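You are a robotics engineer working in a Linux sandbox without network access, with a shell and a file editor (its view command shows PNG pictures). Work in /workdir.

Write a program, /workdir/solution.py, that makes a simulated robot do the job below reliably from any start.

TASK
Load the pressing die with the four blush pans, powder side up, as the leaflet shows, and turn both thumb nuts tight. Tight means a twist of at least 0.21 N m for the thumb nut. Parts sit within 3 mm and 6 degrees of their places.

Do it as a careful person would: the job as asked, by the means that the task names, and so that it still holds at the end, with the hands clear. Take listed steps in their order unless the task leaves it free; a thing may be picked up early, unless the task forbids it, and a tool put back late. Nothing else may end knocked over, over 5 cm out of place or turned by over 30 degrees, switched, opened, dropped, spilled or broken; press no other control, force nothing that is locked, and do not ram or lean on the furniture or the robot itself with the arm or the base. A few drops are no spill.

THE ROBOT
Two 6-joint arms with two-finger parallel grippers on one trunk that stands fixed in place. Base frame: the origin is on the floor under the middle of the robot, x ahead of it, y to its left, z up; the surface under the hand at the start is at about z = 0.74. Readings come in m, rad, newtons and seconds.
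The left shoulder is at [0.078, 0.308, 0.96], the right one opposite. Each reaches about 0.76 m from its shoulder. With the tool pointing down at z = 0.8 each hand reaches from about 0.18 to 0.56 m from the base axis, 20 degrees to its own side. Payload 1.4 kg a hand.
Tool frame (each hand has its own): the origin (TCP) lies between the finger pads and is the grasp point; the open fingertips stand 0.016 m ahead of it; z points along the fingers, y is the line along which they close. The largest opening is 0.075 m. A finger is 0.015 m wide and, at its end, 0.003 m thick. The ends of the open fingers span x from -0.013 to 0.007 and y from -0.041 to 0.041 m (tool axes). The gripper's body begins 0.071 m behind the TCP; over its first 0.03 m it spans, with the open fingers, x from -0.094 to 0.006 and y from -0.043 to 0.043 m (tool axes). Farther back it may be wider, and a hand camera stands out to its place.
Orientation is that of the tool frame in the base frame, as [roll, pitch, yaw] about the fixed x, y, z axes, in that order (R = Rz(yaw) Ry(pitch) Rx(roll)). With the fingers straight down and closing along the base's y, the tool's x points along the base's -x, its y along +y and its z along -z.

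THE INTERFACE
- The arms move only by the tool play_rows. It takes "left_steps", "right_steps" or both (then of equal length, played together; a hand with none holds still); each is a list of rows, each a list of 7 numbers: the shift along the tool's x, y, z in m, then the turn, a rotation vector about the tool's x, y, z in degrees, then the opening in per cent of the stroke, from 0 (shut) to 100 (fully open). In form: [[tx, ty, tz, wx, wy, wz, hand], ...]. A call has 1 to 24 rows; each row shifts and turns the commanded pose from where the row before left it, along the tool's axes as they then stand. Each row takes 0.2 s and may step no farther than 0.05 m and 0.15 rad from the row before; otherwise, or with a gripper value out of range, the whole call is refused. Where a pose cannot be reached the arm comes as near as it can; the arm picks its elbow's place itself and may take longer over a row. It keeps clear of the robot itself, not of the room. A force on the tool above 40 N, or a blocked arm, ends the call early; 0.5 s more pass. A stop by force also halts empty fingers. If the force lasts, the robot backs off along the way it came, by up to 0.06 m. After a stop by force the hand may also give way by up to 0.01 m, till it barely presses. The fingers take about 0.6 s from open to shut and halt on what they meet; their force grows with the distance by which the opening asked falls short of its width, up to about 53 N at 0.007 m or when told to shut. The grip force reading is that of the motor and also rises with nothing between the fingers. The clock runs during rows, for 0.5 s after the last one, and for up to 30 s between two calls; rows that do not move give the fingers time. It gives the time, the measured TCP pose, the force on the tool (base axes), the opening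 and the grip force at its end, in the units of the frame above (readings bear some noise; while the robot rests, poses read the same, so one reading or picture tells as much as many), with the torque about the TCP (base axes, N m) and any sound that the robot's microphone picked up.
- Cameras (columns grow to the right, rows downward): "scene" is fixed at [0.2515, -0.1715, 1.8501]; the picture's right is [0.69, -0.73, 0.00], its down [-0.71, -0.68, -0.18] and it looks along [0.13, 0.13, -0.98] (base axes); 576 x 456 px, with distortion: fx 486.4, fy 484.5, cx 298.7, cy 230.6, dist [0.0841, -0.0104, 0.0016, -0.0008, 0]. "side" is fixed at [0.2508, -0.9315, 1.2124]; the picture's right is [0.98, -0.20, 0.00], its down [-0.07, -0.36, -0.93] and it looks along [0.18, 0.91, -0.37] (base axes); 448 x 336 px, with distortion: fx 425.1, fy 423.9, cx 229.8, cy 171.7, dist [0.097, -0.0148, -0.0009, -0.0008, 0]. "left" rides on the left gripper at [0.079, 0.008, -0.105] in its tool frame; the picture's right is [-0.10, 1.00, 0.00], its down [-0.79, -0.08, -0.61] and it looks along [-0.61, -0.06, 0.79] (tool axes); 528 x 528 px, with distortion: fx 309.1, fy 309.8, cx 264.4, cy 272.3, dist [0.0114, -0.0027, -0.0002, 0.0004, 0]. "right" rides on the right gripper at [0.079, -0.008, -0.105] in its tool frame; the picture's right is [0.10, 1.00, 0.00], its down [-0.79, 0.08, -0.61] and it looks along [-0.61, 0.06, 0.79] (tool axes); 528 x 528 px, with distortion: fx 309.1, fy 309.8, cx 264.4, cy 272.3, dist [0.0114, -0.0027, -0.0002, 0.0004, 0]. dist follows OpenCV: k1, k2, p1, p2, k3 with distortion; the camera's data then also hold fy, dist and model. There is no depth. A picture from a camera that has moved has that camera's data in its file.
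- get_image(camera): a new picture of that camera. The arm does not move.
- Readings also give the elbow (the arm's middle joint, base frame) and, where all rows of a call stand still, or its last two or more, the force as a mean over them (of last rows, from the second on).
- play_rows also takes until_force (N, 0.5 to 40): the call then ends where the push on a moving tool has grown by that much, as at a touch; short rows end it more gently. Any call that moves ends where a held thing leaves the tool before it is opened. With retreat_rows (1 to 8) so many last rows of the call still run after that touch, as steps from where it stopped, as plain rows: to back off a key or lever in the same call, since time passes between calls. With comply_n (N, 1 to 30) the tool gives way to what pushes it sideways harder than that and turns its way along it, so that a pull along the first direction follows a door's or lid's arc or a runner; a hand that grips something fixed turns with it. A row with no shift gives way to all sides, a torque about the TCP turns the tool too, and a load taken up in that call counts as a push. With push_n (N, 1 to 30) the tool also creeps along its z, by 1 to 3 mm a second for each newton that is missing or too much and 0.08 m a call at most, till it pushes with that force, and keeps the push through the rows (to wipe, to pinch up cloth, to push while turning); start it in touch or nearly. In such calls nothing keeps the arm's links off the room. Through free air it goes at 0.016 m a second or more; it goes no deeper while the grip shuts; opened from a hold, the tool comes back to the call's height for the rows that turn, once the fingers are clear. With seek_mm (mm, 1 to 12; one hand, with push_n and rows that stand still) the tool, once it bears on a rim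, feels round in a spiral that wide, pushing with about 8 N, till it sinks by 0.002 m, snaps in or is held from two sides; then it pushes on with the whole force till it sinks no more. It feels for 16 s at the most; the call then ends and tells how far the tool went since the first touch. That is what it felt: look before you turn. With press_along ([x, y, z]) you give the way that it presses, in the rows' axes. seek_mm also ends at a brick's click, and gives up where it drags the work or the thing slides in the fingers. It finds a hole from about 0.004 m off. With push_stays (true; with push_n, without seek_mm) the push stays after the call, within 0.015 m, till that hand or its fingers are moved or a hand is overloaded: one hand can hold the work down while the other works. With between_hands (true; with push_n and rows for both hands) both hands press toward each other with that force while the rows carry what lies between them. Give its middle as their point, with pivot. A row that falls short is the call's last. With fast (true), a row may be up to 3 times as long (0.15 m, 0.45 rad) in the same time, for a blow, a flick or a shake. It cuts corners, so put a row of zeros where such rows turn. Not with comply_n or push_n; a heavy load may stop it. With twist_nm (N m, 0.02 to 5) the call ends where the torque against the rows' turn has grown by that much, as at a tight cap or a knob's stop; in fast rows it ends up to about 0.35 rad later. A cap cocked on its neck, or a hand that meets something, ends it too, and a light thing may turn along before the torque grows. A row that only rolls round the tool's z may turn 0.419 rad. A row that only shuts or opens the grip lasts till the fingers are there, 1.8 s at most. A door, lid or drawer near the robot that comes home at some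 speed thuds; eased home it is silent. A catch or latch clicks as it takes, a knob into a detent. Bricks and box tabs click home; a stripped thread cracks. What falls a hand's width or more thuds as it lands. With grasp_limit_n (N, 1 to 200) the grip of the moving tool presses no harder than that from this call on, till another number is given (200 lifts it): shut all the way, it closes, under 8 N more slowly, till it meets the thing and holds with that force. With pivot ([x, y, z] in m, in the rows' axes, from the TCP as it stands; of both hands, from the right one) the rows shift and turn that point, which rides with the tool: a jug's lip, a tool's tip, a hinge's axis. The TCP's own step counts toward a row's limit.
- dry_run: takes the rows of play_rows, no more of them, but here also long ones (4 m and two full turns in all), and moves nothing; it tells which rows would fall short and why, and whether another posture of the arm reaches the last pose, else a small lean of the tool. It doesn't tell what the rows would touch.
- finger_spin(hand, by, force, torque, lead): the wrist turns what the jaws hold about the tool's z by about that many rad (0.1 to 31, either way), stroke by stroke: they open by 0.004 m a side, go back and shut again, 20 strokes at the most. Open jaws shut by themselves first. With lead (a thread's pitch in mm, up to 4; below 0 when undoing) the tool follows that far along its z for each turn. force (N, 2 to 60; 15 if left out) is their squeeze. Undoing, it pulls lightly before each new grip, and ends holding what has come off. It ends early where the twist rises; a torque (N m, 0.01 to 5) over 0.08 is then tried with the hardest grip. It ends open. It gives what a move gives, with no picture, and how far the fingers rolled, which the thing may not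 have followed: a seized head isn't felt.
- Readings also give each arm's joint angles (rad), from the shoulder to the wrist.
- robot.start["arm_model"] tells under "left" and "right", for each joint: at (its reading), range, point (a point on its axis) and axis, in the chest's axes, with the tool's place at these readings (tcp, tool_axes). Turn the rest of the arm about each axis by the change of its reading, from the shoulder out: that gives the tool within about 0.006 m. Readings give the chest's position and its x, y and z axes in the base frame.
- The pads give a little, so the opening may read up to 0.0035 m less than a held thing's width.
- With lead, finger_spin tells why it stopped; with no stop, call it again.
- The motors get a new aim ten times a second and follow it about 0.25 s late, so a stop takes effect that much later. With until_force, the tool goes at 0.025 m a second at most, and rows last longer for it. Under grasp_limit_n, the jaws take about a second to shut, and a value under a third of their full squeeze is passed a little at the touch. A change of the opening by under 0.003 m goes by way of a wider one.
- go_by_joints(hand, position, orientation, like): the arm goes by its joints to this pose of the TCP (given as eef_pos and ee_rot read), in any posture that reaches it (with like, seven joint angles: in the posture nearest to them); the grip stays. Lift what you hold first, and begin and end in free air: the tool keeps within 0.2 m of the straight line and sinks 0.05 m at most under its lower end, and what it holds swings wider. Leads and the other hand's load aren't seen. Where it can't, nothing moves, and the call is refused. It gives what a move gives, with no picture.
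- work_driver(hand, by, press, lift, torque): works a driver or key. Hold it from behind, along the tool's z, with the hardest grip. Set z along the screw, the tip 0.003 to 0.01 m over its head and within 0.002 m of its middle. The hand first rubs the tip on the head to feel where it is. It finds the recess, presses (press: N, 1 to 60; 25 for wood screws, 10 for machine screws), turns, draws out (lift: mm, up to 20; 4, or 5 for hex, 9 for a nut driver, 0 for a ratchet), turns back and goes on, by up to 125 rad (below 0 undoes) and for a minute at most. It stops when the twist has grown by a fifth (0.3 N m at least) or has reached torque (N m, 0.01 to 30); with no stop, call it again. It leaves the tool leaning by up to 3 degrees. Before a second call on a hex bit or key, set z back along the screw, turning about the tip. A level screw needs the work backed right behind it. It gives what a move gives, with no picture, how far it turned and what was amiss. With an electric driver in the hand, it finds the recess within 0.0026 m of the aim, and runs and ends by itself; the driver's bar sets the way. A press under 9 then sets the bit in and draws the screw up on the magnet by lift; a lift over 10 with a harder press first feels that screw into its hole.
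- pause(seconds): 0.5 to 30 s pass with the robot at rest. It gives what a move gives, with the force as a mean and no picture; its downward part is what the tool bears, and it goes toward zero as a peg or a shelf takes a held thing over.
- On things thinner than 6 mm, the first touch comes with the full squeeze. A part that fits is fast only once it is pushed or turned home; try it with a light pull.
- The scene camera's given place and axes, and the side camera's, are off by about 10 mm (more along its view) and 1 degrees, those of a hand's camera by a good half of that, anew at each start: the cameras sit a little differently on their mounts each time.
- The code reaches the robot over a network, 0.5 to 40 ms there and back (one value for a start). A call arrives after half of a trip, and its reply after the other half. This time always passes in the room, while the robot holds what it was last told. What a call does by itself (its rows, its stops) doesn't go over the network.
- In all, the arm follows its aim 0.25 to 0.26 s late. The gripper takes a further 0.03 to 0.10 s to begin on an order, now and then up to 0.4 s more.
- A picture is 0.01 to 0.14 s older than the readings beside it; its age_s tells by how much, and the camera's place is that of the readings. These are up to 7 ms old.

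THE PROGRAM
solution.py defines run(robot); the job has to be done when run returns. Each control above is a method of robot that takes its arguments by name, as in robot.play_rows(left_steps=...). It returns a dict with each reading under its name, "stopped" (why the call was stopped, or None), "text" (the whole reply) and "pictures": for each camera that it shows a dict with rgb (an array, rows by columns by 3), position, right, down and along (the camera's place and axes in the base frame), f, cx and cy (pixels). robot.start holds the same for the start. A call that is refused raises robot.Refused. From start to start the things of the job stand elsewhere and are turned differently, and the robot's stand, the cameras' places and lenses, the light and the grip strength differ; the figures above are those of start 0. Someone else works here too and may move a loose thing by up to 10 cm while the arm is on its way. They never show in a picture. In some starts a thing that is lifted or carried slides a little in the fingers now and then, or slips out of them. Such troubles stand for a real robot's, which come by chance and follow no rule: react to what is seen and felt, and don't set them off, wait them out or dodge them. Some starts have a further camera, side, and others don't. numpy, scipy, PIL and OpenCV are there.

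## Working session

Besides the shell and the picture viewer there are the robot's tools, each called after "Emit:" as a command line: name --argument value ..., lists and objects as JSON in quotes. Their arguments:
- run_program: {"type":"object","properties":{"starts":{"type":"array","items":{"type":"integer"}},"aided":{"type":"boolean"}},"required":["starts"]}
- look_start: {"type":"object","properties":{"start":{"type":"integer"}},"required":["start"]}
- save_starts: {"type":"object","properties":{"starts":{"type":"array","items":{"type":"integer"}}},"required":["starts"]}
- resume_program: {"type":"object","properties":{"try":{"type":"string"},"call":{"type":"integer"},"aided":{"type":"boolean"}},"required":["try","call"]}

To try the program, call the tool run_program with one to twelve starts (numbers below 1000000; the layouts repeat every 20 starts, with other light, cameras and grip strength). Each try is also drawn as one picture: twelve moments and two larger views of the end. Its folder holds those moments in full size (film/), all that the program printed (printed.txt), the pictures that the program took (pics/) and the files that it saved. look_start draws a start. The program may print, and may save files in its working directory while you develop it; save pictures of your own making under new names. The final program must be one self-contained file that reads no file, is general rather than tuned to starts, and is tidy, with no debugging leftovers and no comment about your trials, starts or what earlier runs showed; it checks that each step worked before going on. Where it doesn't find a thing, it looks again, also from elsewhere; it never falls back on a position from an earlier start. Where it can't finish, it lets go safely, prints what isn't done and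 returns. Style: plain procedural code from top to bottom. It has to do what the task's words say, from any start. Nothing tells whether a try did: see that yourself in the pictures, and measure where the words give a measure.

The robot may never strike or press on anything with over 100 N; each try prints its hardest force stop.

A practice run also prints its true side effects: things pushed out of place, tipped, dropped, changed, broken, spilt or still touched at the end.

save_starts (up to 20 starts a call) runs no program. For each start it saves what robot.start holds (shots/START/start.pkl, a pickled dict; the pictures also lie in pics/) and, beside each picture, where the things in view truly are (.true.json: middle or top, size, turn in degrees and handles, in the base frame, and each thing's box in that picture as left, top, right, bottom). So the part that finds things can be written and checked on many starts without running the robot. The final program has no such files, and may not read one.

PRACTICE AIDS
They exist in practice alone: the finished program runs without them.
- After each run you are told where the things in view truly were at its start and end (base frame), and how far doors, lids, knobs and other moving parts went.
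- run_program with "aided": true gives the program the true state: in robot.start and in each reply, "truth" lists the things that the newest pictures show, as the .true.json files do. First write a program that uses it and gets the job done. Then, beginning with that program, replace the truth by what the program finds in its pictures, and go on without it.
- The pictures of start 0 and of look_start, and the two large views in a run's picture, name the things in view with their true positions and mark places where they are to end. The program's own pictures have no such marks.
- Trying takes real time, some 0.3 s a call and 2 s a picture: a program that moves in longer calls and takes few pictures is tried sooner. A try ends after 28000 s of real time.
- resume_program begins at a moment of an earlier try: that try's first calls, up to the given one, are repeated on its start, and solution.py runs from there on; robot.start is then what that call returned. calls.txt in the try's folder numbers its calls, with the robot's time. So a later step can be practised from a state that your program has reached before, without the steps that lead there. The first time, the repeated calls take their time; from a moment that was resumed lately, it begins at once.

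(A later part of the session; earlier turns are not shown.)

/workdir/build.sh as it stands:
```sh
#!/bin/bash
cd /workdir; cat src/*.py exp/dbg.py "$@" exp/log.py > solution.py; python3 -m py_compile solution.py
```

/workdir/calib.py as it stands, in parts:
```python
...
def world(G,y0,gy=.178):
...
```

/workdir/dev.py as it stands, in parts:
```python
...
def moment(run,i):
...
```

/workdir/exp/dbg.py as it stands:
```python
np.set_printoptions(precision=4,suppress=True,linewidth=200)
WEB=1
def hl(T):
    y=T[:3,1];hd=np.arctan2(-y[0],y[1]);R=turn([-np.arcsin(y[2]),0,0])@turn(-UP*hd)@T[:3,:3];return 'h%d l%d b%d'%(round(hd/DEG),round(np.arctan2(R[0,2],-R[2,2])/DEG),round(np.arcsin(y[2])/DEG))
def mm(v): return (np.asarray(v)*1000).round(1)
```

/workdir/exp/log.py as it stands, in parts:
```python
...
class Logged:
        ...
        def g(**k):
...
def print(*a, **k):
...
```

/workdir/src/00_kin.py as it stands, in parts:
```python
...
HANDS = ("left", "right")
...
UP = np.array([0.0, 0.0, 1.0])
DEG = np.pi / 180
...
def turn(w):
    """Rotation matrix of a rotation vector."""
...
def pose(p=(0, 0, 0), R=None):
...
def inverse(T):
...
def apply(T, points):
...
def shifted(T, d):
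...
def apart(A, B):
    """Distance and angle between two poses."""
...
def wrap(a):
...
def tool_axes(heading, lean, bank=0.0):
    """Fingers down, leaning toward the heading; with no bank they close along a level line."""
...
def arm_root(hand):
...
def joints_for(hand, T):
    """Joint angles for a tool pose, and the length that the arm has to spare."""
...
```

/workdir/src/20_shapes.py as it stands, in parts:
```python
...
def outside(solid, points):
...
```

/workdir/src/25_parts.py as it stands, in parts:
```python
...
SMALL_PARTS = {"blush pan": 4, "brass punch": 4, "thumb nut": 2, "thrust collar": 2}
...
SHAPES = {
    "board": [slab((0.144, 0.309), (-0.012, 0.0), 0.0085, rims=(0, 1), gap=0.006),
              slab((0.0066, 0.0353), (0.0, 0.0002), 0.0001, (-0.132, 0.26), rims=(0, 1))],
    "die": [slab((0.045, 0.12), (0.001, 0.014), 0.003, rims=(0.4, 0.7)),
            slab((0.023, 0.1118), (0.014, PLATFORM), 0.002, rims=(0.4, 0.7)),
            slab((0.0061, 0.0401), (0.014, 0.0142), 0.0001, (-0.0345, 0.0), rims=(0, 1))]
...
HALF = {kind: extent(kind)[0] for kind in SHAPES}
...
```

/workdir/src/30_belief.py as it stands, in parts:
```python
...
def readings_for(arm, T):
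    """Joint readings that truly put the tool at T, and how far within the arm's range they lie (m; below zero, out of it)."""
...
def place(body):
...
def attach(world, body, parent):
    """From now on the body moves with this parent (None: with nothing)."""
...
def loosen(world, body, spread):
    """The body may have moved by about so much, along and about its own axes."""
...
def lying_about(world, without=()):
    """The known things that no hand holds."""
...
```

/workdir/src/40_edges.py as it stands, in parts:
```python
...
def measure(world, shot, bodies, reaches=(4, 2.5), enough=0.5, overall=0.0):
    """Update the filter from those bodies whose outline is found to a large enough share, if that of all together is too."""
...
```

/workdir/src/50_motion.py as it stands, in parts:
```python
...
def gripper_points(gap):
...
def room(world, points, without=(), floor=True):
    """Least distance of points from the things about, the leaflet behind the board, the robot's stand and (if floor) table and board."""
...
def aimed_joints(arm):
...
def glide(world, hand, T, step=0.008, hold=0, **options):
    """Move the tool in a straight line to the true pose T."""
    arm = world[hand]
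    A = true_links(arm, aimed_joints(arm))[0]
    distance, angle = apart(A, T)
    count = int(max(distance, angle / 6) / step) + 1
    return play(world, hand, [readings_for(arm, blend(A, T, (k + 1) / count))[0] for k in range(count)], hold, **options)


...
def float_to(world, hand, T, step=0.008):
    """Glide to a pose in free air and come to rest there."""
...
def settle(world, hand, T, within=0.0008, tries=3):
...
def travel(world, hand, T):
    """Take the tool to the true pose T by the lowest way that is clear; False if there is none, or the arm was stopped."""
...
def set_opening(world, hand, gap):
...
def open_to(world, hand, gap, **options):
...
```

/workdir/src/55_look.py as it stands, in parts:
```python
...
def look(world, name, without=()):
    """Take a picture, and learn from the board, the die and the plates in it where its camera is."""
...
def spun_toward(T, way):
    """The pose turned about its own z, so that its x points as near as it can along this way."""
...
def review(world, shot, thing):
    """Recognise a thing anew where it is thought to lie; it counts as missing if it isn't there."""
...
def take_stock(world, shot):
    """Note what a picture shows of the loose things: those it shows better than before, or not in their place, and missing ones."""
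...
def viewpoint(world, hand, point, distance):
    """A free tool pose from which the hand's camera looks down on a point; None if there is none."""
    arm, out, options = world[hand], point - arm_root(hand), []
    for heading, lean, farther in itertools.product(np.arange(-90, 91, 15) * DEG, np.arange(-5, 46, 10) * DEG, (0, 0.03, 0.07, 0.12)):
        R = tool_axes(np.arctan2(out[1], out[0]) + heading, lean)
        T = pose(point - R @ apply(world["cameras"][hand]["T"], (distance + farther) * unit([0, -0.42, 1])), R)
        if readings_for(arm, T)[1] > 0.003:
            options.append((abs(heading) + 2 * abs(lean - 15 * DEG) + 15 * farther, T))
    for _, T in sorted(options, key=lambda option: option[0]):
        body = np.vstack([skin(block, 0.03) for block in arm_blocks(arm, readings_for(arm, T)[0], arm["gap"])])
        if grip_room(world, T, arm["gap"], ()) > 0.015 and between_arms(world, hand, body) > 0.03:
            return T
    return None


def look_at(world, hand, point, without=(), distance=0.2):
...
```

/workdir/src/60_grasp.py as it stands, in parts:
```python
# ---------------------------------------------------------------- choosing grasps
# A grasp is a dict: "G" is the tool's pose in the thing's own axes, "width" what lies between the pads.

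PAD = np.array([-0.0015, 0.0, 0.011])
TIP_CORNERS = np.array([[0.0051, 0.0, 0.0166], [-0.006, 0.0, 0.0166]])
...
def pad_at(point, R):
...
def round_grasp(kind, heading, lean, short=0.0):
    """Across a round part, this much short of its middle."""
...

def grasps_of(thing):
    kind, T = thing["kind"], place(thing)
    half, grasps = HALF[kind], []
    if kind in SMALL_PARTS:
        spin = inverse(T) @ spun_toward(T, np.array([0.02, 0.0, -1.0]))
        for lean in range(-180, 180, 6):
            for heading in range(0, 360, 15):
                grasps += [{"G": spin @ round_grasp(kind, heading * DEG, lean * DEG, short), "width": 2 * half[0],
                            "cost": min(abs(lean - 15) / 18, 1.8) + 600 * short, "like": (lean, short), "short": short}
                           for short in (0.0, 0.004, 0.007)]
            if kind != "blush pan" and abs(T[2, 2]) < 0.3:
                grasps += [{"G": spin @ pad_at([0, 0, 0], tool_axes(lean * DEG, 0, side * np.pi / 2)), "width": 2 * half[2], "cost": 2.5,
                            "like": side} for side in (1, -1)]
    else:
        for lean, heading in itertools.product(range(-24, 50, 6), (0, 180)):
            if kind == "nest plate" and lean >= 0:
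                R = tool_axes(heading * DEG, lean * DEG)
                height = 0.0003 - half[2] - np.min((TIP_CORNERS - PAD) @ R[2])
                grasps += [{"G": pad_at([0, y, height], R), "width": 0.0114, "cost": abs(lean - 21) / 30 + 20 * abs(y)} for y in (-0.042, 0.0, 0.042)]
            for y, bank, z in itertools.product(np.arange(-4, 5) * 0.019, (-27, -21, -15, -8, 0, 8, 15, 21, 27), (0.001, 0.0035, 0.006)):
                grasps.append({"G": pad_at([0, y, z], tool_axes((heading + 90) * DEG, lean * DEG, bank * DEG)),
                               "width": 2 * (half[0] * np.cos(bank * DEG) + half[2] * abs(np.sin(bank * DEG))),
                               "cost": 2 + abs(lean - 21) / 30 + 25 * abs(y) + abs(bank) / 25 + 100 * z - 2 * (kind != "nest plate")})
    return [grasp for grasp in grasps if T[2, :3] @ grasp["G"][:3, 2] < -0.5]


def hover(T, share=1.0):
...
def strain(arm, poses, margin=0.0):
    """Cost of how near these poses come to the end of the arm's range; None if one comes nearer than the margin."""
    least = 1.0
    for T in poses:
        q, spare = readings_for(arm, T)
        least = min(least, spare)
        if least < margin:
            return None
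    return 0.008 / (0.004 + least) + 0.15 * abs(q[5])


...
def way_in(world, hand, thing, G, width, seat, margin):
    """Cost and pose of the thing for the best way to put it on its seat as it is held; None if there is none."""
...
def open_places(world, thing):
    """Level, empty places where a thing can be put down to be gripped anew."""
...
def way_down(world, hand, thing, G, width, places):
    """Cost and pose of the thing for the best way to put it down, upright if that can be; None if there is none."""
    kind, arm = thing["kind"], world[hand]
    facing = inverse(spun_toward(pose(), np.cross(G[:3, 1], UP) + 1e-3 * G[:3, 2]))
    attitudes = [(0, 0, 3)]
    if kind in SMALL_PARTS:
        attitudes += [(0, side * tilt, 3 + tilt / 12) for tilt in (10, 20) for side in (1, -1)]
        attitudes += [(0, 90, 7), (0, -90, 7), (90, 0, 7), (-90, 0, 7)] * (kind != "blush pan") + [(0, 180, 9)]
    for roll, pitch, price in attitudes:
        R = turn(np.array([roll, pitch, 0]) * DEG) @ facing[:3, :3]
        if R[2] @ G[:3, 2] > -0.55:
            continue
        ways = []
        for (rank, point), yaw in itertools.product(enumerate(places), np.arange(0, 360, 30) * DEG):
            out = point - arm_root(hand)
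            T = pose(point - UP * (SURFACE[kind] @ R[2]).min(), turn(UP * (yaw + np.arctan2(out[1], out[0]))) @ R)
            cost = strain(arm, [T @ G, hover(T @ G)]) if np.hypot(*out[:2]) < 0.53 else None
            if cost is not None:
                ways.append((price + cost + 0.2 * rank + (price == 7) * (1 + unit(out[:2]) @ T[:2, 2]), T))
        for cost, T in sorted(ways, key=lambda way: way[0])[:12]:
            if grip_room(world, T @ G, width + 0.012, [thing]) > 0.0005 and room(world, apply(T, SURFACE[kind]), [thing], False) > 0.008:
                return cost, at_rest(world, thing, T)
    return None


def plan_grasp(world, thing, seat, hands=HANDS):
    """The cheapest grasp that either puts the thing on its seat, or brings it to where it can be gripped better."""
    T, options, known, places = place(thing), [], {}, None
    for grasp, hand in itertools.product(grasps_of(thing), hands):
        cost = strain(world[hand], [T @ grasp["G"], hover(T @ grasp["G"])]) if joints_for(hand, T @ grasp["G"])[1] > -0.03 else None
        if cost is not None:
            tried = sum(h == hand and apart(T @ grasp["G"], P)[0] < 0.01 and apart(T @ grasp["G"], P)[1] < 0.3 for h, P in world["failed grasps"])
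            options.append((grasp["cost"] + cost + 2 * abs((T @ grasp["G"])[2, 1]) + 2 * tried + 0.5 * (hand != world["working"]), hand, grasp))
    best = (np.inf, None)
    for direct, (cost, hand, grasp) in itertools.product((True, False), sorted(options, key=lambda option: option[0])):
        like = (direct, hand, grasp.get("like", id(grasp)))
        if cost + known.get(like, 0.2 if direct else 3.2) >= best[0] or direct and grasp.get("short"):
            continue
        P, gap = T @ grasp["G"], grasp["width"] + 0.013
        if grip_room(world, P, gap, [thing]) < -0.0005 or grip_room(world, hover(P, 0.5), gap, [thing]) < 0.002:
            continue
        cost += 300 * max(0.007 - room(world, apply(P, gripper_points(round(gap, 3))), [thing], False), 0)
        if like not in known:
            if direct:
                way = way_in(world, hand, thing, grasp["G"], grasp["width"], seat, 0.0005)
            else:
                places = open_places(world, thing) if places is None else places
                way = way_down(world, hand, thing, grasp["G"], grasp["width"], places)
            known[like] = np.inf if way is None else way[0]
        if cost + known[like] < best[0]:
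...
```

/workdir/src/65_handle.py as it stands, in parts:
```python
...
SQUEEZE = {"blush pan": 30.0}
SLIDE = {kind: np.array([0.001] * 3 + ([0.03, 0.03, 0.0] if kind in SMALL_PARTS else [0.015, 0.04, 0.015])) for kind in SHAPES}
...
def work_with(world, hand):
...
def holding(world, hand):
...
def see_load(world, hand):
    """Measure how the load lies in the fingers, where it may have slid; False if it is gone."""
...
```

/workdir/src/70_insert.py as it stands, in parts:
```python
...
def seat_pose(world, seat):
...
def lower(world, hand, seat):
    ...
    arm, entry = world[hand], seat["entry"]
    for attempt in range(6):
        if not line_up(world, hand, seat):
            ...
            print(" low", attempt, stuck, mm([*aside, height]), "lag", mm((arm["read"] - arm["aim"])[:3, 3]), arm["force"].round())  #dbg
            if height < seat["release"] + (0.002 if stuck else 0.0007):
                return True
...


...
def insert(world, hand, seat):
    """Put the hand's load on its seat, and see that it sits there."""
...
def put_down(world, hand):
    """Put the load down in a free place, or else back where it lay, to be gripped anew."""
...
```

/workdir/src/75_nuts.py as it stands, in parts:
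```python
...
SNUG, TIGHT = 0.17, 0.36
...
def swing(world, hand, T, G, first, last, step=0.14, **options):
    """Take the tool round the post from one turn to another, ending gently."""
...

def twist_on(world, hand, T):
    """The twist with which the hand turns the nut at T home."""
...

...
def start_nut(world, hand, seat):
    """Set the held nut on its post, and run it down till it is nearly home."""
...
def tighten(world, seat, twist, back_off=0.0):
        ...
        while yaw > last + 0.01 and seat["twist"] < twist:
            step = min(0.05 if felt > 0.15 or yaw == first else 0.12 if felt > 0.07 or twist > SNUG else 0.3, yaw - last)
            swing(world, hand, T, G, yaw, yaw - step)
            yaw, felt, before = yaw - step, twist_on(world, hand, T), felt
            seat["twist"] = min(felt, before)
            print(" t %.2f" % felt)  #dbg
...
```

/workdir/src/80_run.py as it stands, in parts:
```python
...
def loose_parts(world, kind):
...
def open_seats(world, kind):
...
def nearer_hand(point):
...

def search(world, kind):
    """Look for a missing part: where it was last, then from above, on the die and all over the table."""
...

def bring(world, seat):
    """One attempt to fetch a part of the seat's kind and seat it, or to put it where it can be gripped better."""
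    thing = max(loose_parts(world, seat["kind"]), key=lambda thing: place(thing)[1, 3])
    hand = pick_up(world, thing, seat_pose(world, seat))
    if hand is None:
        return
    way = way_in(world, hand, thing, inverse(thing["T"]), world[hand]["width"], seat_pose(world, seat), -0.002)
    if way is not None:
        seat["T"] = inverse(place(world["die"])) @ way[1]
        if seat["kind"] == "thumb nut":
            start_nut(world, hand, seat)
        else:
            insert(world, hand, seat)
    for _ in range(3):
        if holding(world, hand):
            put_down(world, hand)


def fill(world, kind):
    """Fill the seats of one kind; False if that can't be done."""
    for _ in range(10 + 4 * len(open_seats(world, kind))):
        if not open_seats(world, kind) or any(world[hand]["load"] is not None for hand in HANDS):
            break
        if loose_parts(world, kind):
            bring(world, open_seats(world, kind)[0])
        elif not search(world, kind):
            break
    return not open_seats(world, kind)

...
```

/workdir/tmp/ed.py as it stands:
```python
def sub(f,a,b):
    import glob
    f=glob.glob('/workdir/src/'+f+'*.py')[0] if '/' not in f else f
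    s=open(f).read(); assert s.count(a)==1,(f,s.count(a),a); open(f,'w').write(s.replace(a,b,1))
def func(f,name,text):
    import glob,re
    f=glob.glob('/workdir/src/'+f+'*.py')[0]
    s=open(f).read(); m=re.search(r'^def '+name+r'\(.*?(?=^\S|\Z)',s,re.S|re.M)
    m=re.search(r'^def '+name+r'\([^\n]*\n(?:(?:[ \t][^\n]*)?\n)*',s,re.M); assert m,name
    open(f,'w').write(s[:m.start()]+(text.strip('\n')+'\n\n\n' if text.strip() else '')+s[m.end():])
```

```bash
cd /workdir && python3 - <<'P'
exec(open('tmp/ed.py').read())
func('60','grasps_of','''
def round_grasps(thing):
    """A part at arm's length gets a finer choice: also short of its middle, or askew so that it swivels as the fingers shut."""
    kind, T, grasps = thing["kind"], place(thing), []
    far = min(np.hypot(*(T[:3, 3] - arm_root(hand))[:2]) for hand in HANDS) > 0.63
    spin = inverse(T) @ spun_toward(T, np.array([0.02, 0.0, -1.0]))
    for lean in range(-180, 180, 2 if far or T[2, 2] < -0.9 else 6):
        for heading in range(0, 360, 15):
            ahead = (T @ spin)[:3, :3] @ tool_axes(heading * DEG, lean * DEG)[:, 2]
            if ahead[2] < -0.5 and (ahead[0] > 0.3 or not far):
                grasps += [{"held": spin @ round_grasp(kind, heading * DEG, lean * DEG, short), "width": 2 * HALF[kind][0], "like": (lean, short),
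                            "cost": min(abs(lean - 15) / 18, 1.8) + 700 * short} for short in ((0.0, 0.002, 0.004) if far else (0.0,))]
        if kind != "blush pan" and abs(T[2, 2]) < 0.3:
            grasps += [{"held": spin @ pad_at([0, 0, 0], tool_axes(lean * DEG, 0, side * np.pi / 2)), "width": 2 * HALF[kind][2], "like": side,
                        "cost": 2.5} for side in (1, -1)]
    return [dict(grasp, G=pose(R=turn(T[2, :3] * skew * DEG)) @ grasp["held"], cost=grasp["cost"] + abs(skew) / 8,
                 gap=grasp["width"] + 0.013 + 0.0004 * abs(skew))
            for grasp in grasps for skew in ((0, -10, 10, -20, 20) if far and abs(T[2, 2]) < 0.95 else (0,))]


def plate_grasps(thing):
    """Across the plate's width; the thin nest plate also by the web between two pockets."""
    half, thin, grasps = HALF[thing["kind"]], thing["kind"] == "nest plate", []
    for lean, heading in itertools.product(range(-24, 50, 6), (0, 180)):
        if thin and lean >= 0:
            R = tool_axes(heading * DEG, lean * DEG)
            height = 0.0003 - half[2] - np.min((TIP_CORNERS - PAD) @ R[2])
            grasps += [{"G": pad_at([0, y, height], R), "width": 0.0114, "cost": abs(lean - 21) / 30 + 20 * abs(y)} for y in (-0.042, 0.0, 0.042)]
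        for y, bank, z in itertools.product(np.arange(-4, 5) * 0.019, (-27, -21, -15, -8, 0, 8, 15, 21, 27), (0.001, 0.0035, 0.006)):
            if z < half[2]:
                grasps.append({"G": pad_at([0, y, z], tool_axes((heading + 90) * DEG, lean * DEG, bank * DEG)),
                               "width": 2 * (half[0] * np.cos(bank * DEG) + half[2] * abs(np.sin(bank * DEG))),
                               "cost": 2 * thin + abs(lean - 21) / 30 + 25 * abs(y) + abs(bank) / 25 + 100 * z})
    return [dict(grasp, held=grasp["G"], gap=grasp["width"] + 0.013, like=k) for k, grasp in enumerate(grasps)]
''')
sub('60','''# A grasp is a dict: "G" is the tool's pose in the thing's own axes, "width" what lies between the pads.''',
'''# A grasp is a dict: "G" is the tool's pose in the thing's own axes as it lies, and "held" once it is gripped;
# "width" is what lies between the pads, "gap" the opening on the way there.''')
func('60','grip_room','''
def grip_room(world, T, gap, without, berth=0.007):
    """How much room the open gripper has at a pose; its housing has to keep a wider berth than its fingers."""
    points = gripper_points(round(gap, 3))
    tips = points[:, 2] > -0.02
    return min(room(world, apply(T, points[tips]), without), room(world, apply(T, points[~tips]), without) - berth)
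''')
sub('60','return 0.008 / (0.004 + least) + 0.15 * abs(q[5])','return 0.008 / (0.004 + max(least, 0)) - 300 * min(least, 0) + 0.15 * abs(q[5])')
func('60','plan_grasp','''
def neighbours(world, hand, P, gap, others):
    """How far other parts are from the gripper on its way to the pose P, or from its camera's line of sight."""
    sight = np.linspace(apply(hover(P, 0.4), world["cameras"][hand]["T"][:3, 3]), apply(P, PAD), 20)[:15]
    points = np.vstack([apply(hover(P, share), gripper_points(round(gap, 3))) for share in (0, 0.5)] + [sight - 0.004 * UP])
    points = points[points[:, 2] < P[2, 3] + 0.04]
    return np.array([outside(SHAPES[other["kind"]][0], apply(inverse(place(other)), points)).min() for other in others])


def plan_grasp(world, thing, seat):
    """The cheapest grasp that puts the thing on its seat, if it has one, or else brings it to a free place; None if there is none.

    The grasp also names the small parts that are "in the way" and have to go first."""
    T, options, known, places = place(thing), [], {}, None
    others = [other for other in lying_about(world, [thing]) if other["kind"] in SMALL_PARTS and other["parent"] is None
              and apart(T, place(other))[0] < 0.22]
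    for grasp, hand in itertools.product(round_grasps(thing) if thing["kind"] in SMALL_PARTS else plate_grasps(thing), HANDS):
        P = T @ grasp["G"]
        cost = strain(world[hand], [P, hover(P)], -0.0045) if P[2, 2] < -0.5 and joints_for(hand, P)[1] > -0.03 else None
        if cost is not None:
            tried = sum(h == hand and apart(P, F)[0] < 0.01 and apart(P, F)[1] < 0.3 for h, F in world["failed grasps"])
            options.append((grasp["cost"] + cost + 2 * abs(P[2, 1]) + tried + 0.5 * (hand != world["working"]), hand, grasp))
    best = (np.inf, None)
    for direct, (cost, hand, grasp) in itertools.product((True, False)[seat is None:], sorted(options, key=lambda option: option[0])):
        like, P, gap = (direct, hand, grasp["like"]), T @ grasp["G"], grasp["gap"]
        if cost + known.get(like, 0.2 if direct else 3.2) >= best[0]:
            continue
        if min(grip_room(world, P, gap, [thing] + others, 0.004) + 0.0005, grip_room(world, hover(P, 0.5), gap, [thing] + others) - 0.002) < 0:
            continue
        near = neighbours(world, hand, P, gap, others)
        free = min([*near, room(world, apply(P, gripper_points(round(gap, 3))), [thing] + others, False)])
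        cost += 300 * np.clip(0.007 - free, 0, 0.007) + 3 * np.sum(near < 0.001) - 500 * min(grip_room(world, P, gap, [thing] + others), 0)
        if like not in known:
            if direct:
                way = way_in(world, hand, thing, grasp["held"], grasp["width"], seat_pose(world, seat), 0.0005)
            else:
                places = open_places(world, thing) if places is None else places
                way = way_down(world, hand, thing, grasp["held"], grasp["width"], places)
            known[like] = np.inf if way is None else way[0]
        if cost + known[like] < best[0]:
            best = (cost + known[like], {**grasp, "hand": hand, "in the way": [other for other, d in zip(others, near) if d < 0.001]})
            best[1]["cost"] = best[0]  #dbg
    return best[1]
''')
sub('60','''        attitudes += [(0, 90, 7), (0, -90, 7), (90, 0, 7), (-90, 0, 7)] * (kind != "blush pan") + [(0, 180, 9)]''',
'''        attitudes += [(0, 90, 7), (0, -90, 7)] + [(90, 0, 7), (-90, 0, 7)] * (kind != "blush pan") + [(0, 180, 16)]''')
sub('60','''if grip_room(world, T @ G, width + 0.012, [thing]) > 0.0005 and''','''if grip_room(world, T @ G, width + 0.012, [thing], 0.004) > 0.0005 and''')
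sub('50','''    count = int(max(distance, angle / 6) / step) + 1
''','''    count = int(max(distance, angle / 6, abs(readings_for(arm, T)[0][2] - aimed_joints(arm)[2]) / 6) / step) + 1
''')
func('65','pick_up','''
def approach(world, thing, seat):
    """Bring a hand over a thing, following it if it lies elsewhere; gives the grasp, or None."""
    grasp = plan_grasp(world, thing, seat)
    for _ in range(4):
        if grasp is None or grasp["in the way"]:
            return grasp
        hand, before = grasp["hand"], place(thing)
        print("pick", thing["kind"], hand, before[:3, 3].round(3), hl(before @ grasp["G"]), "cost %.1f" % grasp["cost"])  #dbg
        work_with(world, hand)
        set_opening(world, hand, max(grasp["gap"], 0.045) if thing["kind"] in SMALL_PARTS else grasp["gap"])
        if not travel(world, hand, hover(before @ grasp["G"])):
            world["failed grasps"].append((hand, before @ grasp["G"]))
            return None
        shot = look(world, hand, [thing])
        there = review(world, shot, thing)
        take_stock(world, shot)
        if not there:
            return None
        if apart(before, place(thing))[0] < 0.003 and apart(before, place(thing))[1] < 0.06:
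            return grasp
        grasp = plan_grasp(world, thing, seat)
        if grasp is not None and grasp["hand"] == hand and np.less(apart(world[hand]["T"], hover(place(thing) @ grasp["G"])), (0.01, 0.2)).all():
            return grasp
    return None


def pick_up(world, thing, grasp):
    """Grip a thing from its hover and lift it a little; False if the hand doesn't hold it then."""
    hand = grasp["hand"]
    arm = world[hand]
    set_opening(world, hand, grasp["gap"])
    float_to(world, hand, hover(place(thing) @ grasp["G"], 0.4))
    shot = look(world, hand, [thing])
    if not measure(world, shot, [thing], (5, 3), 0.45):
        world["failed grasps"].append((hand, place(thing) @ grasp["G"]))
        review(world, shot, thing)
        return False
    T = place(thing) @ grasp["G"]
    glide(world, hand, T, 0.005, hold=3 * (readings_for(arm, T)[1] < 0.003))
    settle(world, hand, T)
    open_to(world, hand, 0.0, grasp_limit_n=SQUEEZE.get(thing["kind"], 200.0))
    print("gripped gap %.1f of %.1f" % (arm["gap"] * 1000, grasp["width"] * 1000), "off", ((arm["T"] - T)[:3, 3] * 1000).round(1), arm["force"])  #dbg
    if not -0.006 < arm["gap"] - grasp["width"] < 0.004:
        world["failed grasps"].append((hand, T))
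        open_to(world, hand, grasp["gap"])
        float_to(world, hand, hover(T))
        review(world, look(world, hand, [thing]), thing)
        return False
    attach(world, thing, arm)
    thing["T"] = shifted(thing["T"], [0, -apply(thing["T"] @ grasp["G"], PAD)[1], 0]) @ grasp["G"] @ inverse(grasp["held"])
    loosen(world, thing, 0.5 * SLIDE[thing["kind"]])
    arm.update(load=thing, width=grasp["width"], gripped=T)
    glide(world, hand, shifted(T, 0.012 * UP), 0.004)
    float_to(world, hand, hover(T))
    return see_load(world, hand)
''')
func('80','bring','''
def bring(world, seat):
    """One attempt to fetch a part of the seat's kind and seat it, to put it where it can be gripped better, or to clear the way to it."""
    thing = min(loose_parts(world, seat["kind"]), key=lambda thing: thing.get("beyond reach", 0) - place(thing)[1, 3])
    for _ in range(4):
        grasp = approach(world, thing, seat if thing["kind"] == seat["kind"] else None)
        if grasp is None or not grasp["in the way"]:
            break
        thing = grasp["in the way"][0]
        print("in the way", thing["kind"])  #dbg
    if grasp is None or grasp["in the way"]:
        if thing["known"]:
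            thing["beyond reach"] = thing.get("beyond reach", 0) + 1
            look_again(world, thing)
        return
    hand = grasp["hand"]
    if pick_up(world, thing, grasp) and thing["kind"] == seat["kind"]:
        way = way_in(world, hand, thing, inverse(thing["T"]), world[hand]["width"], seat_pose(world, seat), -0.002)
        if way is not None:
            seat["T"] = inverse(place(world["die"])) @ way[1]
            if seat["kind"] == "thumb nut":
                start_nut(world, hand, seat)
            else:
                insert(world, hand, seat)
    for _ in range(3):
        if holding(world, hand):
            put_down(world, hand)
''')
sub('80','''def search(world, kind):''','''def look_again(world, thing):
    """Look at a thing from nearby."""
    hand = nearer_hand(place(thing)[:3, 3])
    work_with(world, hand)
    shot = look_at(world, hand, place(thing)[:3, 3], [thing])
    if shot is not None and shot["placed"]:
        review(world, shot, thing)
        take_stock(world, shot)


def search(world, kind):''')
sub('70','''            if height < seat["release"] + (0.002 if stuck else 0.0007):''','''            if height < seat["release"] + (np.clip(entry - seat["release"] - 0.006, 0.002, 0.005) if stuck else 0.0007):''')
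sub('70','for attempt in range(6):','for attempt in range(3 if seat["kind"] in SMALL_PARTS else 7):')
# tightening with a torque stop
sub('75','''            step = min(0.05 if felt > 0.15 or yaw == first else 0.12 if felt > 0.07 or twist > SNUG else 0.3, yaw - last)
            swing(world, hand, T, G, yaw, yaw - step)
            yaw, felt, before = yaw - step, twist_on(world, hand, T), felt
''','''            end = max(yaw - 0.04, last) if felt > 0.11 or yaw == first else last
            yaw = yaw_of(world[hand]["T"] @ inverse(G), yaw) if swing(world, hand, T, G, yaw, end, 0.06, **{"twist_nm": 0.12} if end == last else {}) else end
            felt, before = twist_on(world, hand, T), felt
''')
sub('75','''def twist_on(''','''def yaw_of(T, near):
    return near + wrap(np.arctan2(T[1, 0], T[0, 0]) - near)


def twist_on(''')
P
cat > tmp/t_g.py <<'P'
exec(open('/workdir/dev.py').read())
for a in sys.argv[1:]:
    run,i,kind=a.split(':');w,sh=moment(run,int(i))
    kind=[k for k in SHAPES if k.endswith(kind) or k.startswith(kind)][0];seat=open_seats(w,kind)[0]
    for th in loose_parts(w,kind):
        t=time.time();g=plan_grasp(w,th,seat);T=place(th)
        if g is None: print(a,T[:3,3],None);continue
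        way=way_in(w,g['hand'],th,g['held'],g['width'],seat_pose(w,seat),0.0005)
        print(a,T[:2,3].round(3),T[:3,2].round(1),g['hand'],hl(T@g['G']),mm(apply(g['held'],PAD)),'c%.1f'%g['cost'],'spare',mm(readings_for(w[g['hand']],T@g['G'])[1]),[o['kind'] for o in g['in the way']],None if way is None else hl(way[1]@g['held']),'%.1fs'%(time.time()-t))
P
./build.sh; OMP_NUM_THREADS=1 python3 tmp/t_g.py 022_start42:126:pan 022_start42:126:punch 022_start47:216:punch
```

```text
022_start42:126:pan [ 0.751 -0.216] [0. 0. 1.] right h15 l52 b0 [-0.   0.   7.6] c5.5 spare 9.6 [] None 0.7s
022_start42:126:punch [ 0.514 -0.245] [ 0. -1. -0.] right h90 l36 b-1 [0.  0.  5.9] c6.3 spare 71.8 [] None 1.5s
022_start42:126:punch [ 0.433 -0.195] [0. 0. 1.] left h-58 l36 b0 [0.  0.  7.4] c2.2 spare 15.3 [] h2 l36 b0 0.5s
022_start42:126:punch [ 0.65  -0.209] [ 0. -0.  1.] right h12 l30 b0 [-0.   0.   7.1] c4.2 spare 24.2 [] None 0.4s
022_start42:126:punch [ 0.425 -0.088] [0. 0. 1.] left h-43 l24 b0 [ 0.  -0.   6.8] c1.4 spare 50.4 [] h27 l24 b0 0.6s
022_start47:216:punch [ 0.397 -0.296] [-0. -0.  1.] right h-1 l42 b0 [0.  0.  7.6] c1.9 spare 70.2 [] h39 l42 b0 0.4s
022_start47:216:punch [ 0.685 -0.289] [ 0. -0.  1.] right h-5 l42 b0 [ 0.  -0.   7.6] c2.0 spare 39.7 [] h45 l42 b0 0.2s
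022_start47:216:punch [ 0.735 -0.226] [-1.   0.1  0. ] right h2 l49 b0 [0.  0.  6.2] c7.1 spare 18.3 [] None 2.7s
022_start47:216:punch [ 0.599 -0.3  ] [ 0. -0.  1.] right h-16 l42 b0 [0.  0.  7.6] c1.9 spare 120.5 [] h44 l42 b0 0.3s
```

Emit:
run_program --starts '[42,45,46,47]'

```text
start 42: the program ran to its end; ended at 725 s after 409 calls; force stops 0; side effects: none; picture: runs/025_start42/film.png
truly, at the start (base frame, m): nest plate middle [0.55, 0.352, 0.763], turned 0.0 degrees; guide plate middle [0.55, 0.268, 0.767], turned 0.0 degrees; pressure bar middle [0.65, 0.09, 0.766], turned -90.0 degrees; blush pan middle [0.752, -0.215, 0.745], turned 113.0 degrees; brass punch middle [0.65, -0.207, 0.765], turned -180.0 degrees; blush pan middle [0.346, 0.041, 0.745], turned 113.0 degrees; brass punch middle [0.433, -0.196, 0.765], turned -147.0 degrees; blush pan middle [0.312, -0.043, 0.745], turned -14.0 degrees; brass punch middle [0.425, -0.089, 0.765], turned -112.0 degrees; blush pan middle [0.612, -0.103, 0.757], turned 45.0 degrees; brass punch middle [0.515, -0.246, 0.756], turned 1.0 degrees; thrust collar middle [0.238, 0.024, 0.745], turned -7.0 degrees; thrust collar middle [0.33, 0.14, 0.745], turned 43.0 degrees; thumb nut middle [0.414, 0.031, 0.76], turned 58.0 degrees; thumb nut middle [0.375, 0.268, 0.748], turned -169.0 degrees; die base middle [0.545, 0.09, 0.797], turned -90.0 degrees
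truly, at the end (base frame, m): nest plate middle [0.545, 0.09, 0.777], turned -90.0 degrees; guide plate middle [0.545, 0.09, 0.787], turned -90.0 degrees; pressure bar middle [0.65, 0.09, 0.766], turned -90.0 degrees; blush pan middle [0.545, 0.027, 0.779], turned 134.0 degrees; brass punch middle [0.546, 0.069, 0.797], turned -140.0 degrees; blush pan middle [0.545, 0.153, 0.779], turned 34.0 degrees; brass punch middle [0.545, 0.111, 0.797], turned -146.0 degrees; blush pan middle [0.545, 0.111, 0.779], turned -5.0 degrees; brass punch middle [0.545, 0.152, 0.797], turned -54.0 degrees; blush pan middle [0.545, 0.069, 0.779], turned 63.0 degrees; brass punch middle [0.515, -0.246, 0.756], turned 1.0 degrees; thrust collar middle [0.238, 0.024, 0.745], turned -7.0 degrees; thrust collar middle [0.33, 0.14, 0.745], turned 43.0 degrees; thumb nut middle [0.414, 0.031, 0.76], turned 58.0 degrees; thumb nut middle [0.375, 0.268, 0.748], turned -169.0 degrees; pink face cloth middle [0.256, -0.615, 0.761], its own corners [[0.233, -0.526, 0.743], [0.288, -0.619, 0.743], [0.258, -0.723, 0.743], [0.162, -0.572, 0.743]], 33% lying open
[409] Not done: 1 x brass punch not in place; 1 x pressure bar not in place; 2 x thrust collar not in place; 2 x thumb nut not in place cpu 114

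start 45: the program ran to its end; ended at 1582 s after 1031 calls; force stops 2, the hardest at 40 N; side effects: none; picture: runs/025_start45/film.png
truly, at the start (base frame, m): nest plate middle [0.55, 0.402, 0.763], turned 0.0 degrees; guide plate middle [0.55, 0.318, 0.767], turned 0.0 degrees; pressure bar middle [0.65, 0.14, 0.766], turned -90.0 degrees; blush pan middle [0.27, -0.005, 0.745], turned 173.0 degrees; brass punch middle [0.446, 0.182, 0.765], turned -152.0 degrees; blush pan middle [0.315, 0.073, 0.745], turned -18.0 degrees; brass punch middle [0.7, -0.199, 0.756], turned 12.0 degrees; blush pan middle [0.312, -0.097, 0.745], turned 34.0 degrees; brass punch middle [0.681, -0.016, 0.765], turned 2.0 degrees; blush pan middle [0.568, -0.181, 0.752], turned -179.0 degrees; brass punch middle [0.445, 0.01, 0.765], turned 74.0 degrees; thrust collar middle [0.331, 0.013, 0.745], turned -88.0 degrees; thrust collar middle [0.295, 0.263, 0.745], turned -10.0 degrees; thumb nut middle [0.393, 0.125, 0.751], turned 67.0 degrees; thumb nut middle [0.442, -0.18, 0.754], turned -179.0 degrees; pink face cloth middle [0.256, -0.565, 0.761], its own corners [[0.233, -0.476, 0.743], [0.288, -0.569, 0.743], [0.258, -0.673, 0.743], [0.162, -0.522, 0.743]], 33% lying open
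truly, at the end (base frame, m): nest plate middle [0.545, 0.141, 0.777], turned -90.0 degrees; guide plate middle [0.545, 0.14, 0.787], turned -90.0 degrees; pressure bar middle [0.545, 0.14, 0.816], turned -90.0 degrees; blush pan middle [0.545, 0.161, 0.779], turned -177.0 degrees; brass punch middle [0.545, 0.204, 0.797], turned 178.0 degrees; blush pan middle [0.545, 0.203, 0.779], turned -30.0 degrees; brass punch middle [0.544, 0.077, 0.797], turned 32.0 degrees; blush pan middle [0.545, 0.12, 0.779], turned 64.0 degrees; brass punch middle [0.545, 0.119, 0.797], turned 33.0 degrees; blush pan middle [0.544, 0.079, 0.779], turned -59.0 degrees; brass punch middle [0.545, 0.162, 0.797], turned 54.0 degrees; thrust collar middle [0.544, 0.041, 0.827], turned -69.0 degrees; thrust collar middle [0.545, 0.238, 0.827], turned 12.0 degrees; thumb nut middle [0.545, 0.238, 0.84], turned 133.0 degrees; thumb nut middle [0.545, 0.042, 0.84], turned 44.0 degrees; pink face cloth middle [0.256, -0.565, 0.761], its own corners [[0.233, -0.476, 0.743], [0.288, -0.569, 0.743], [0.258, -0.673, 0.743], [0.162, -0.522, 0.743]], 33% lying open
[1031] The die is loaded; the nuts held 0.55 and 0.40 N m. cpu 123

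start 46: the program ran to its end; ended at 251 s after 165 calls; force stops 0; side effects: none; picture: runs/025_start46/film.png
truly, at the start (base frame, m): nest plate middle [0.55, 0.252, 0.763], turned 0.0 degrees; guide plate middle [0.55, 0.168, 0.767], turned 0.0 degrees; pressure bar middle [0.65, -0.01, 0.766], turned -90.0 degrees; blush pan middle [0.447, -0.055, 0.757], turned 169.0 degrees; brass punch middle [0.437, 0.007, 0.765], turned 76.0 degrees; blush pan middle [0.75, -0.266, 0.745], turned 82.0 degrees; brass punch middle [0.542, -0.31, 0.765], turned 72.0 degrees; blush pan middle [0.441, -0.203, 0.757], turned -147.0 degrees; brass punch middle [0.495, -0.243, 0.765], turned 77.0 degrees; blush pan middle [0.481, -0.332, 0.751], turned 67.0 degrees; brass punch middle [0.653, -0.293, 0.765], turned 37.0 degrees; thrust collar middle [0.367, -0.015, 0.745], turned -109.0 degrees; thrust collar middle [0.362, 0.149, 0.745], turned 127.0 degrees; thumb nut middle [0.391, -0.335, 0.748], turned -168.0 degrees; thumb nut middle [0.374, -0.153, 0.748], turned -121.0 degrees; pink face cloth middle [0.256, -0.715, 0.761], its own corners [[0.233, -0.626, 0.743], [0.288, -0.719, 0.743], [0.258, -0.823, 0.743], [0.162, -0.672, 0.743]], 33% lying open
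truly, at the end (base frame, m): nest plate middle [0.545, -0.01, 0.777], turned 90.0 degrees; guide plate middle [0.55, 0.168, 0.767], turned 0.0 degrees; pressure bar middle [0.65, -0.01, 0.766], turned -90.0 degrees; blush pan middle [0.545, 0.053, 0.779], turned -110.0 degrees; brass punch middle [0.437, 0.007, 0.765], turned 76.0 degrees; blush pan middle [0.75, -0.266, 0.745], turned 82.0 degrees; brass punch middle [0.542, -0.31, 0.765], turned 72.0 degrees; blush pan middle [0.545, 0.011, 0.779], turned -128.0 degrees; brass punch middle [0.495, -0.243, 0.765], turned 77.0 degrees; blush pan middle [0.481, -0.333, 0.751], turned 67.0 degrees; brass punch middle [0.653, -0.293, 0.765], turned 37.0 degrees; thrust collar middle [0.367, -0.015, 0.745], turned -109.0 degrees; thrust collar middle [0.362, 0.149, 0.745], turned 127.0 degrees; thumb nut middle [0.391, -0.335, 0.748], turned -168.0 degrees; thumb nut middle [0.374, -0.153, 0.748], turned -121.0 degrees; pink face cloth middle [0.256, -0.715, 0.761], its own corners [[0.233, -0.626, 0.743], [0.288, -0.719, 0.743], [0.258, -0.823, 0.743], [0.162, -0.672, 0.743]], 33% lying open
[165] Not done: 2 x blush pan not in place; 1 x guide plate not in place; 4 x brass punch not in place; 1 x pressure bar not in place; 2 x thrust collar not in place; 2 x thumb nut not in place cpu 52

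start 47: the program ran to its end; ended at 1601 s after 1050 calls; force stops 0; side effects: none; picture: runs/025_start47/film.png
truly, at the start (base frame, m): nest plate middle [0.55, 0.302, 0.763], turned 0.0 degrees; guide plate middle [0.55, 0.218, 0.767], turned 0.0 degrees; pressure bar middle [0.65, 0.04, 0.766], turned -90.0 degrees; blush pan middle [0.449, -0.045, 0.757], turned 57.0 degrees; brass punch middle [0.396, -0.295, 0.753], turned -124.0 degrees; blush pan middle [0.391, -0.124, 0.751], turned 1.0 degrees; brass punch middle [0.598, -0.3, 0.753], turned 1.0 degrees; blush pan middle [0.319, -0.028, 0.745], turned 60.0 degrees; brass punch middle [0.732, -0.226, 0.756], turned -98.0 degrees; blush pan middle [0.307, -0.178, 0.745], turned -22.0 degrees; brass punch middle [0.684, -0.289, 0.753], turned 43.0 degrees; thrust collar middle [0.364, 0.085, 0.745], turned 4.0 degrees; thrust collar middle [0.529, -0.135, 0.757], turned 2.0 degrees; thumb nut middle [0.462, -0.217, 0.76], turned -49.0 degrees; thumb nut middle [0.594, -0.193, 0.76], turned -70.0 degrees; pink face cloth middle [0.256, -0.665, 0.761], its own corners [[0.233, -0.576, 0.743], [0.288, -0.669, 0.743], [0.258, -0.773, 0.743], [0.162, -0.622, 0.743]], 33% lying open
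truly, at the end (base frame, m): nest plate middle [0.545, 0.041, 0.777], turned -90.0 degrees; guide plate middle [0.545, 0.041, 0.787], turned -90.0 degrees; pressure bar middle [0.545, 0.04, 0.816], turned -90.0 degrees; blush pan middle [0.545, 0.061, 0.779], turned 67.0 degrees; brass punch middle [0.545, 0.061, 0.797], turned -77.0 degrees; blush pan middle [0.544, 0.02, 0.779], turned -36.0 degrees; brass punch middle [0.545, 0.02, 0.797], turned 54.0 degrees; blush pan middle [0.544, 0.103, 0.779], turned 70.0 degrees; brass punch middle [0.545, -0.022, 0.797], turned -38.0 degrees; blush pan middle [0.544, -0.022, 0.779], turned -22.0 degrees; brass punch middle [0.545, 0.103, 0.797], turned 93.0 degrees; thrust collar middle [0.545, 0.138, 0.827], turned 13.0 degrees; thrust collar middle [0.545, -0.057, 0.827], turned 10.0 degrees; thumb nut middle [0.545, -0.058, 0.84], turned -11.0 degrees; thumb nut middle [0.545, 0.138, 0.841], turned 69.0 degrees; pink face cloth middle [0.256, -0.665, 0.761], its own corners [[0.233, -0.576, 0.743], [0.288, -0.669, 0.743], [0.258, -0.773, 0.743], [0.162, -0.622, 0.743]], 33% lying open
[1050] The die is loaded; the nuts held 0.41 and 0.51 N m. cpu 103
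```

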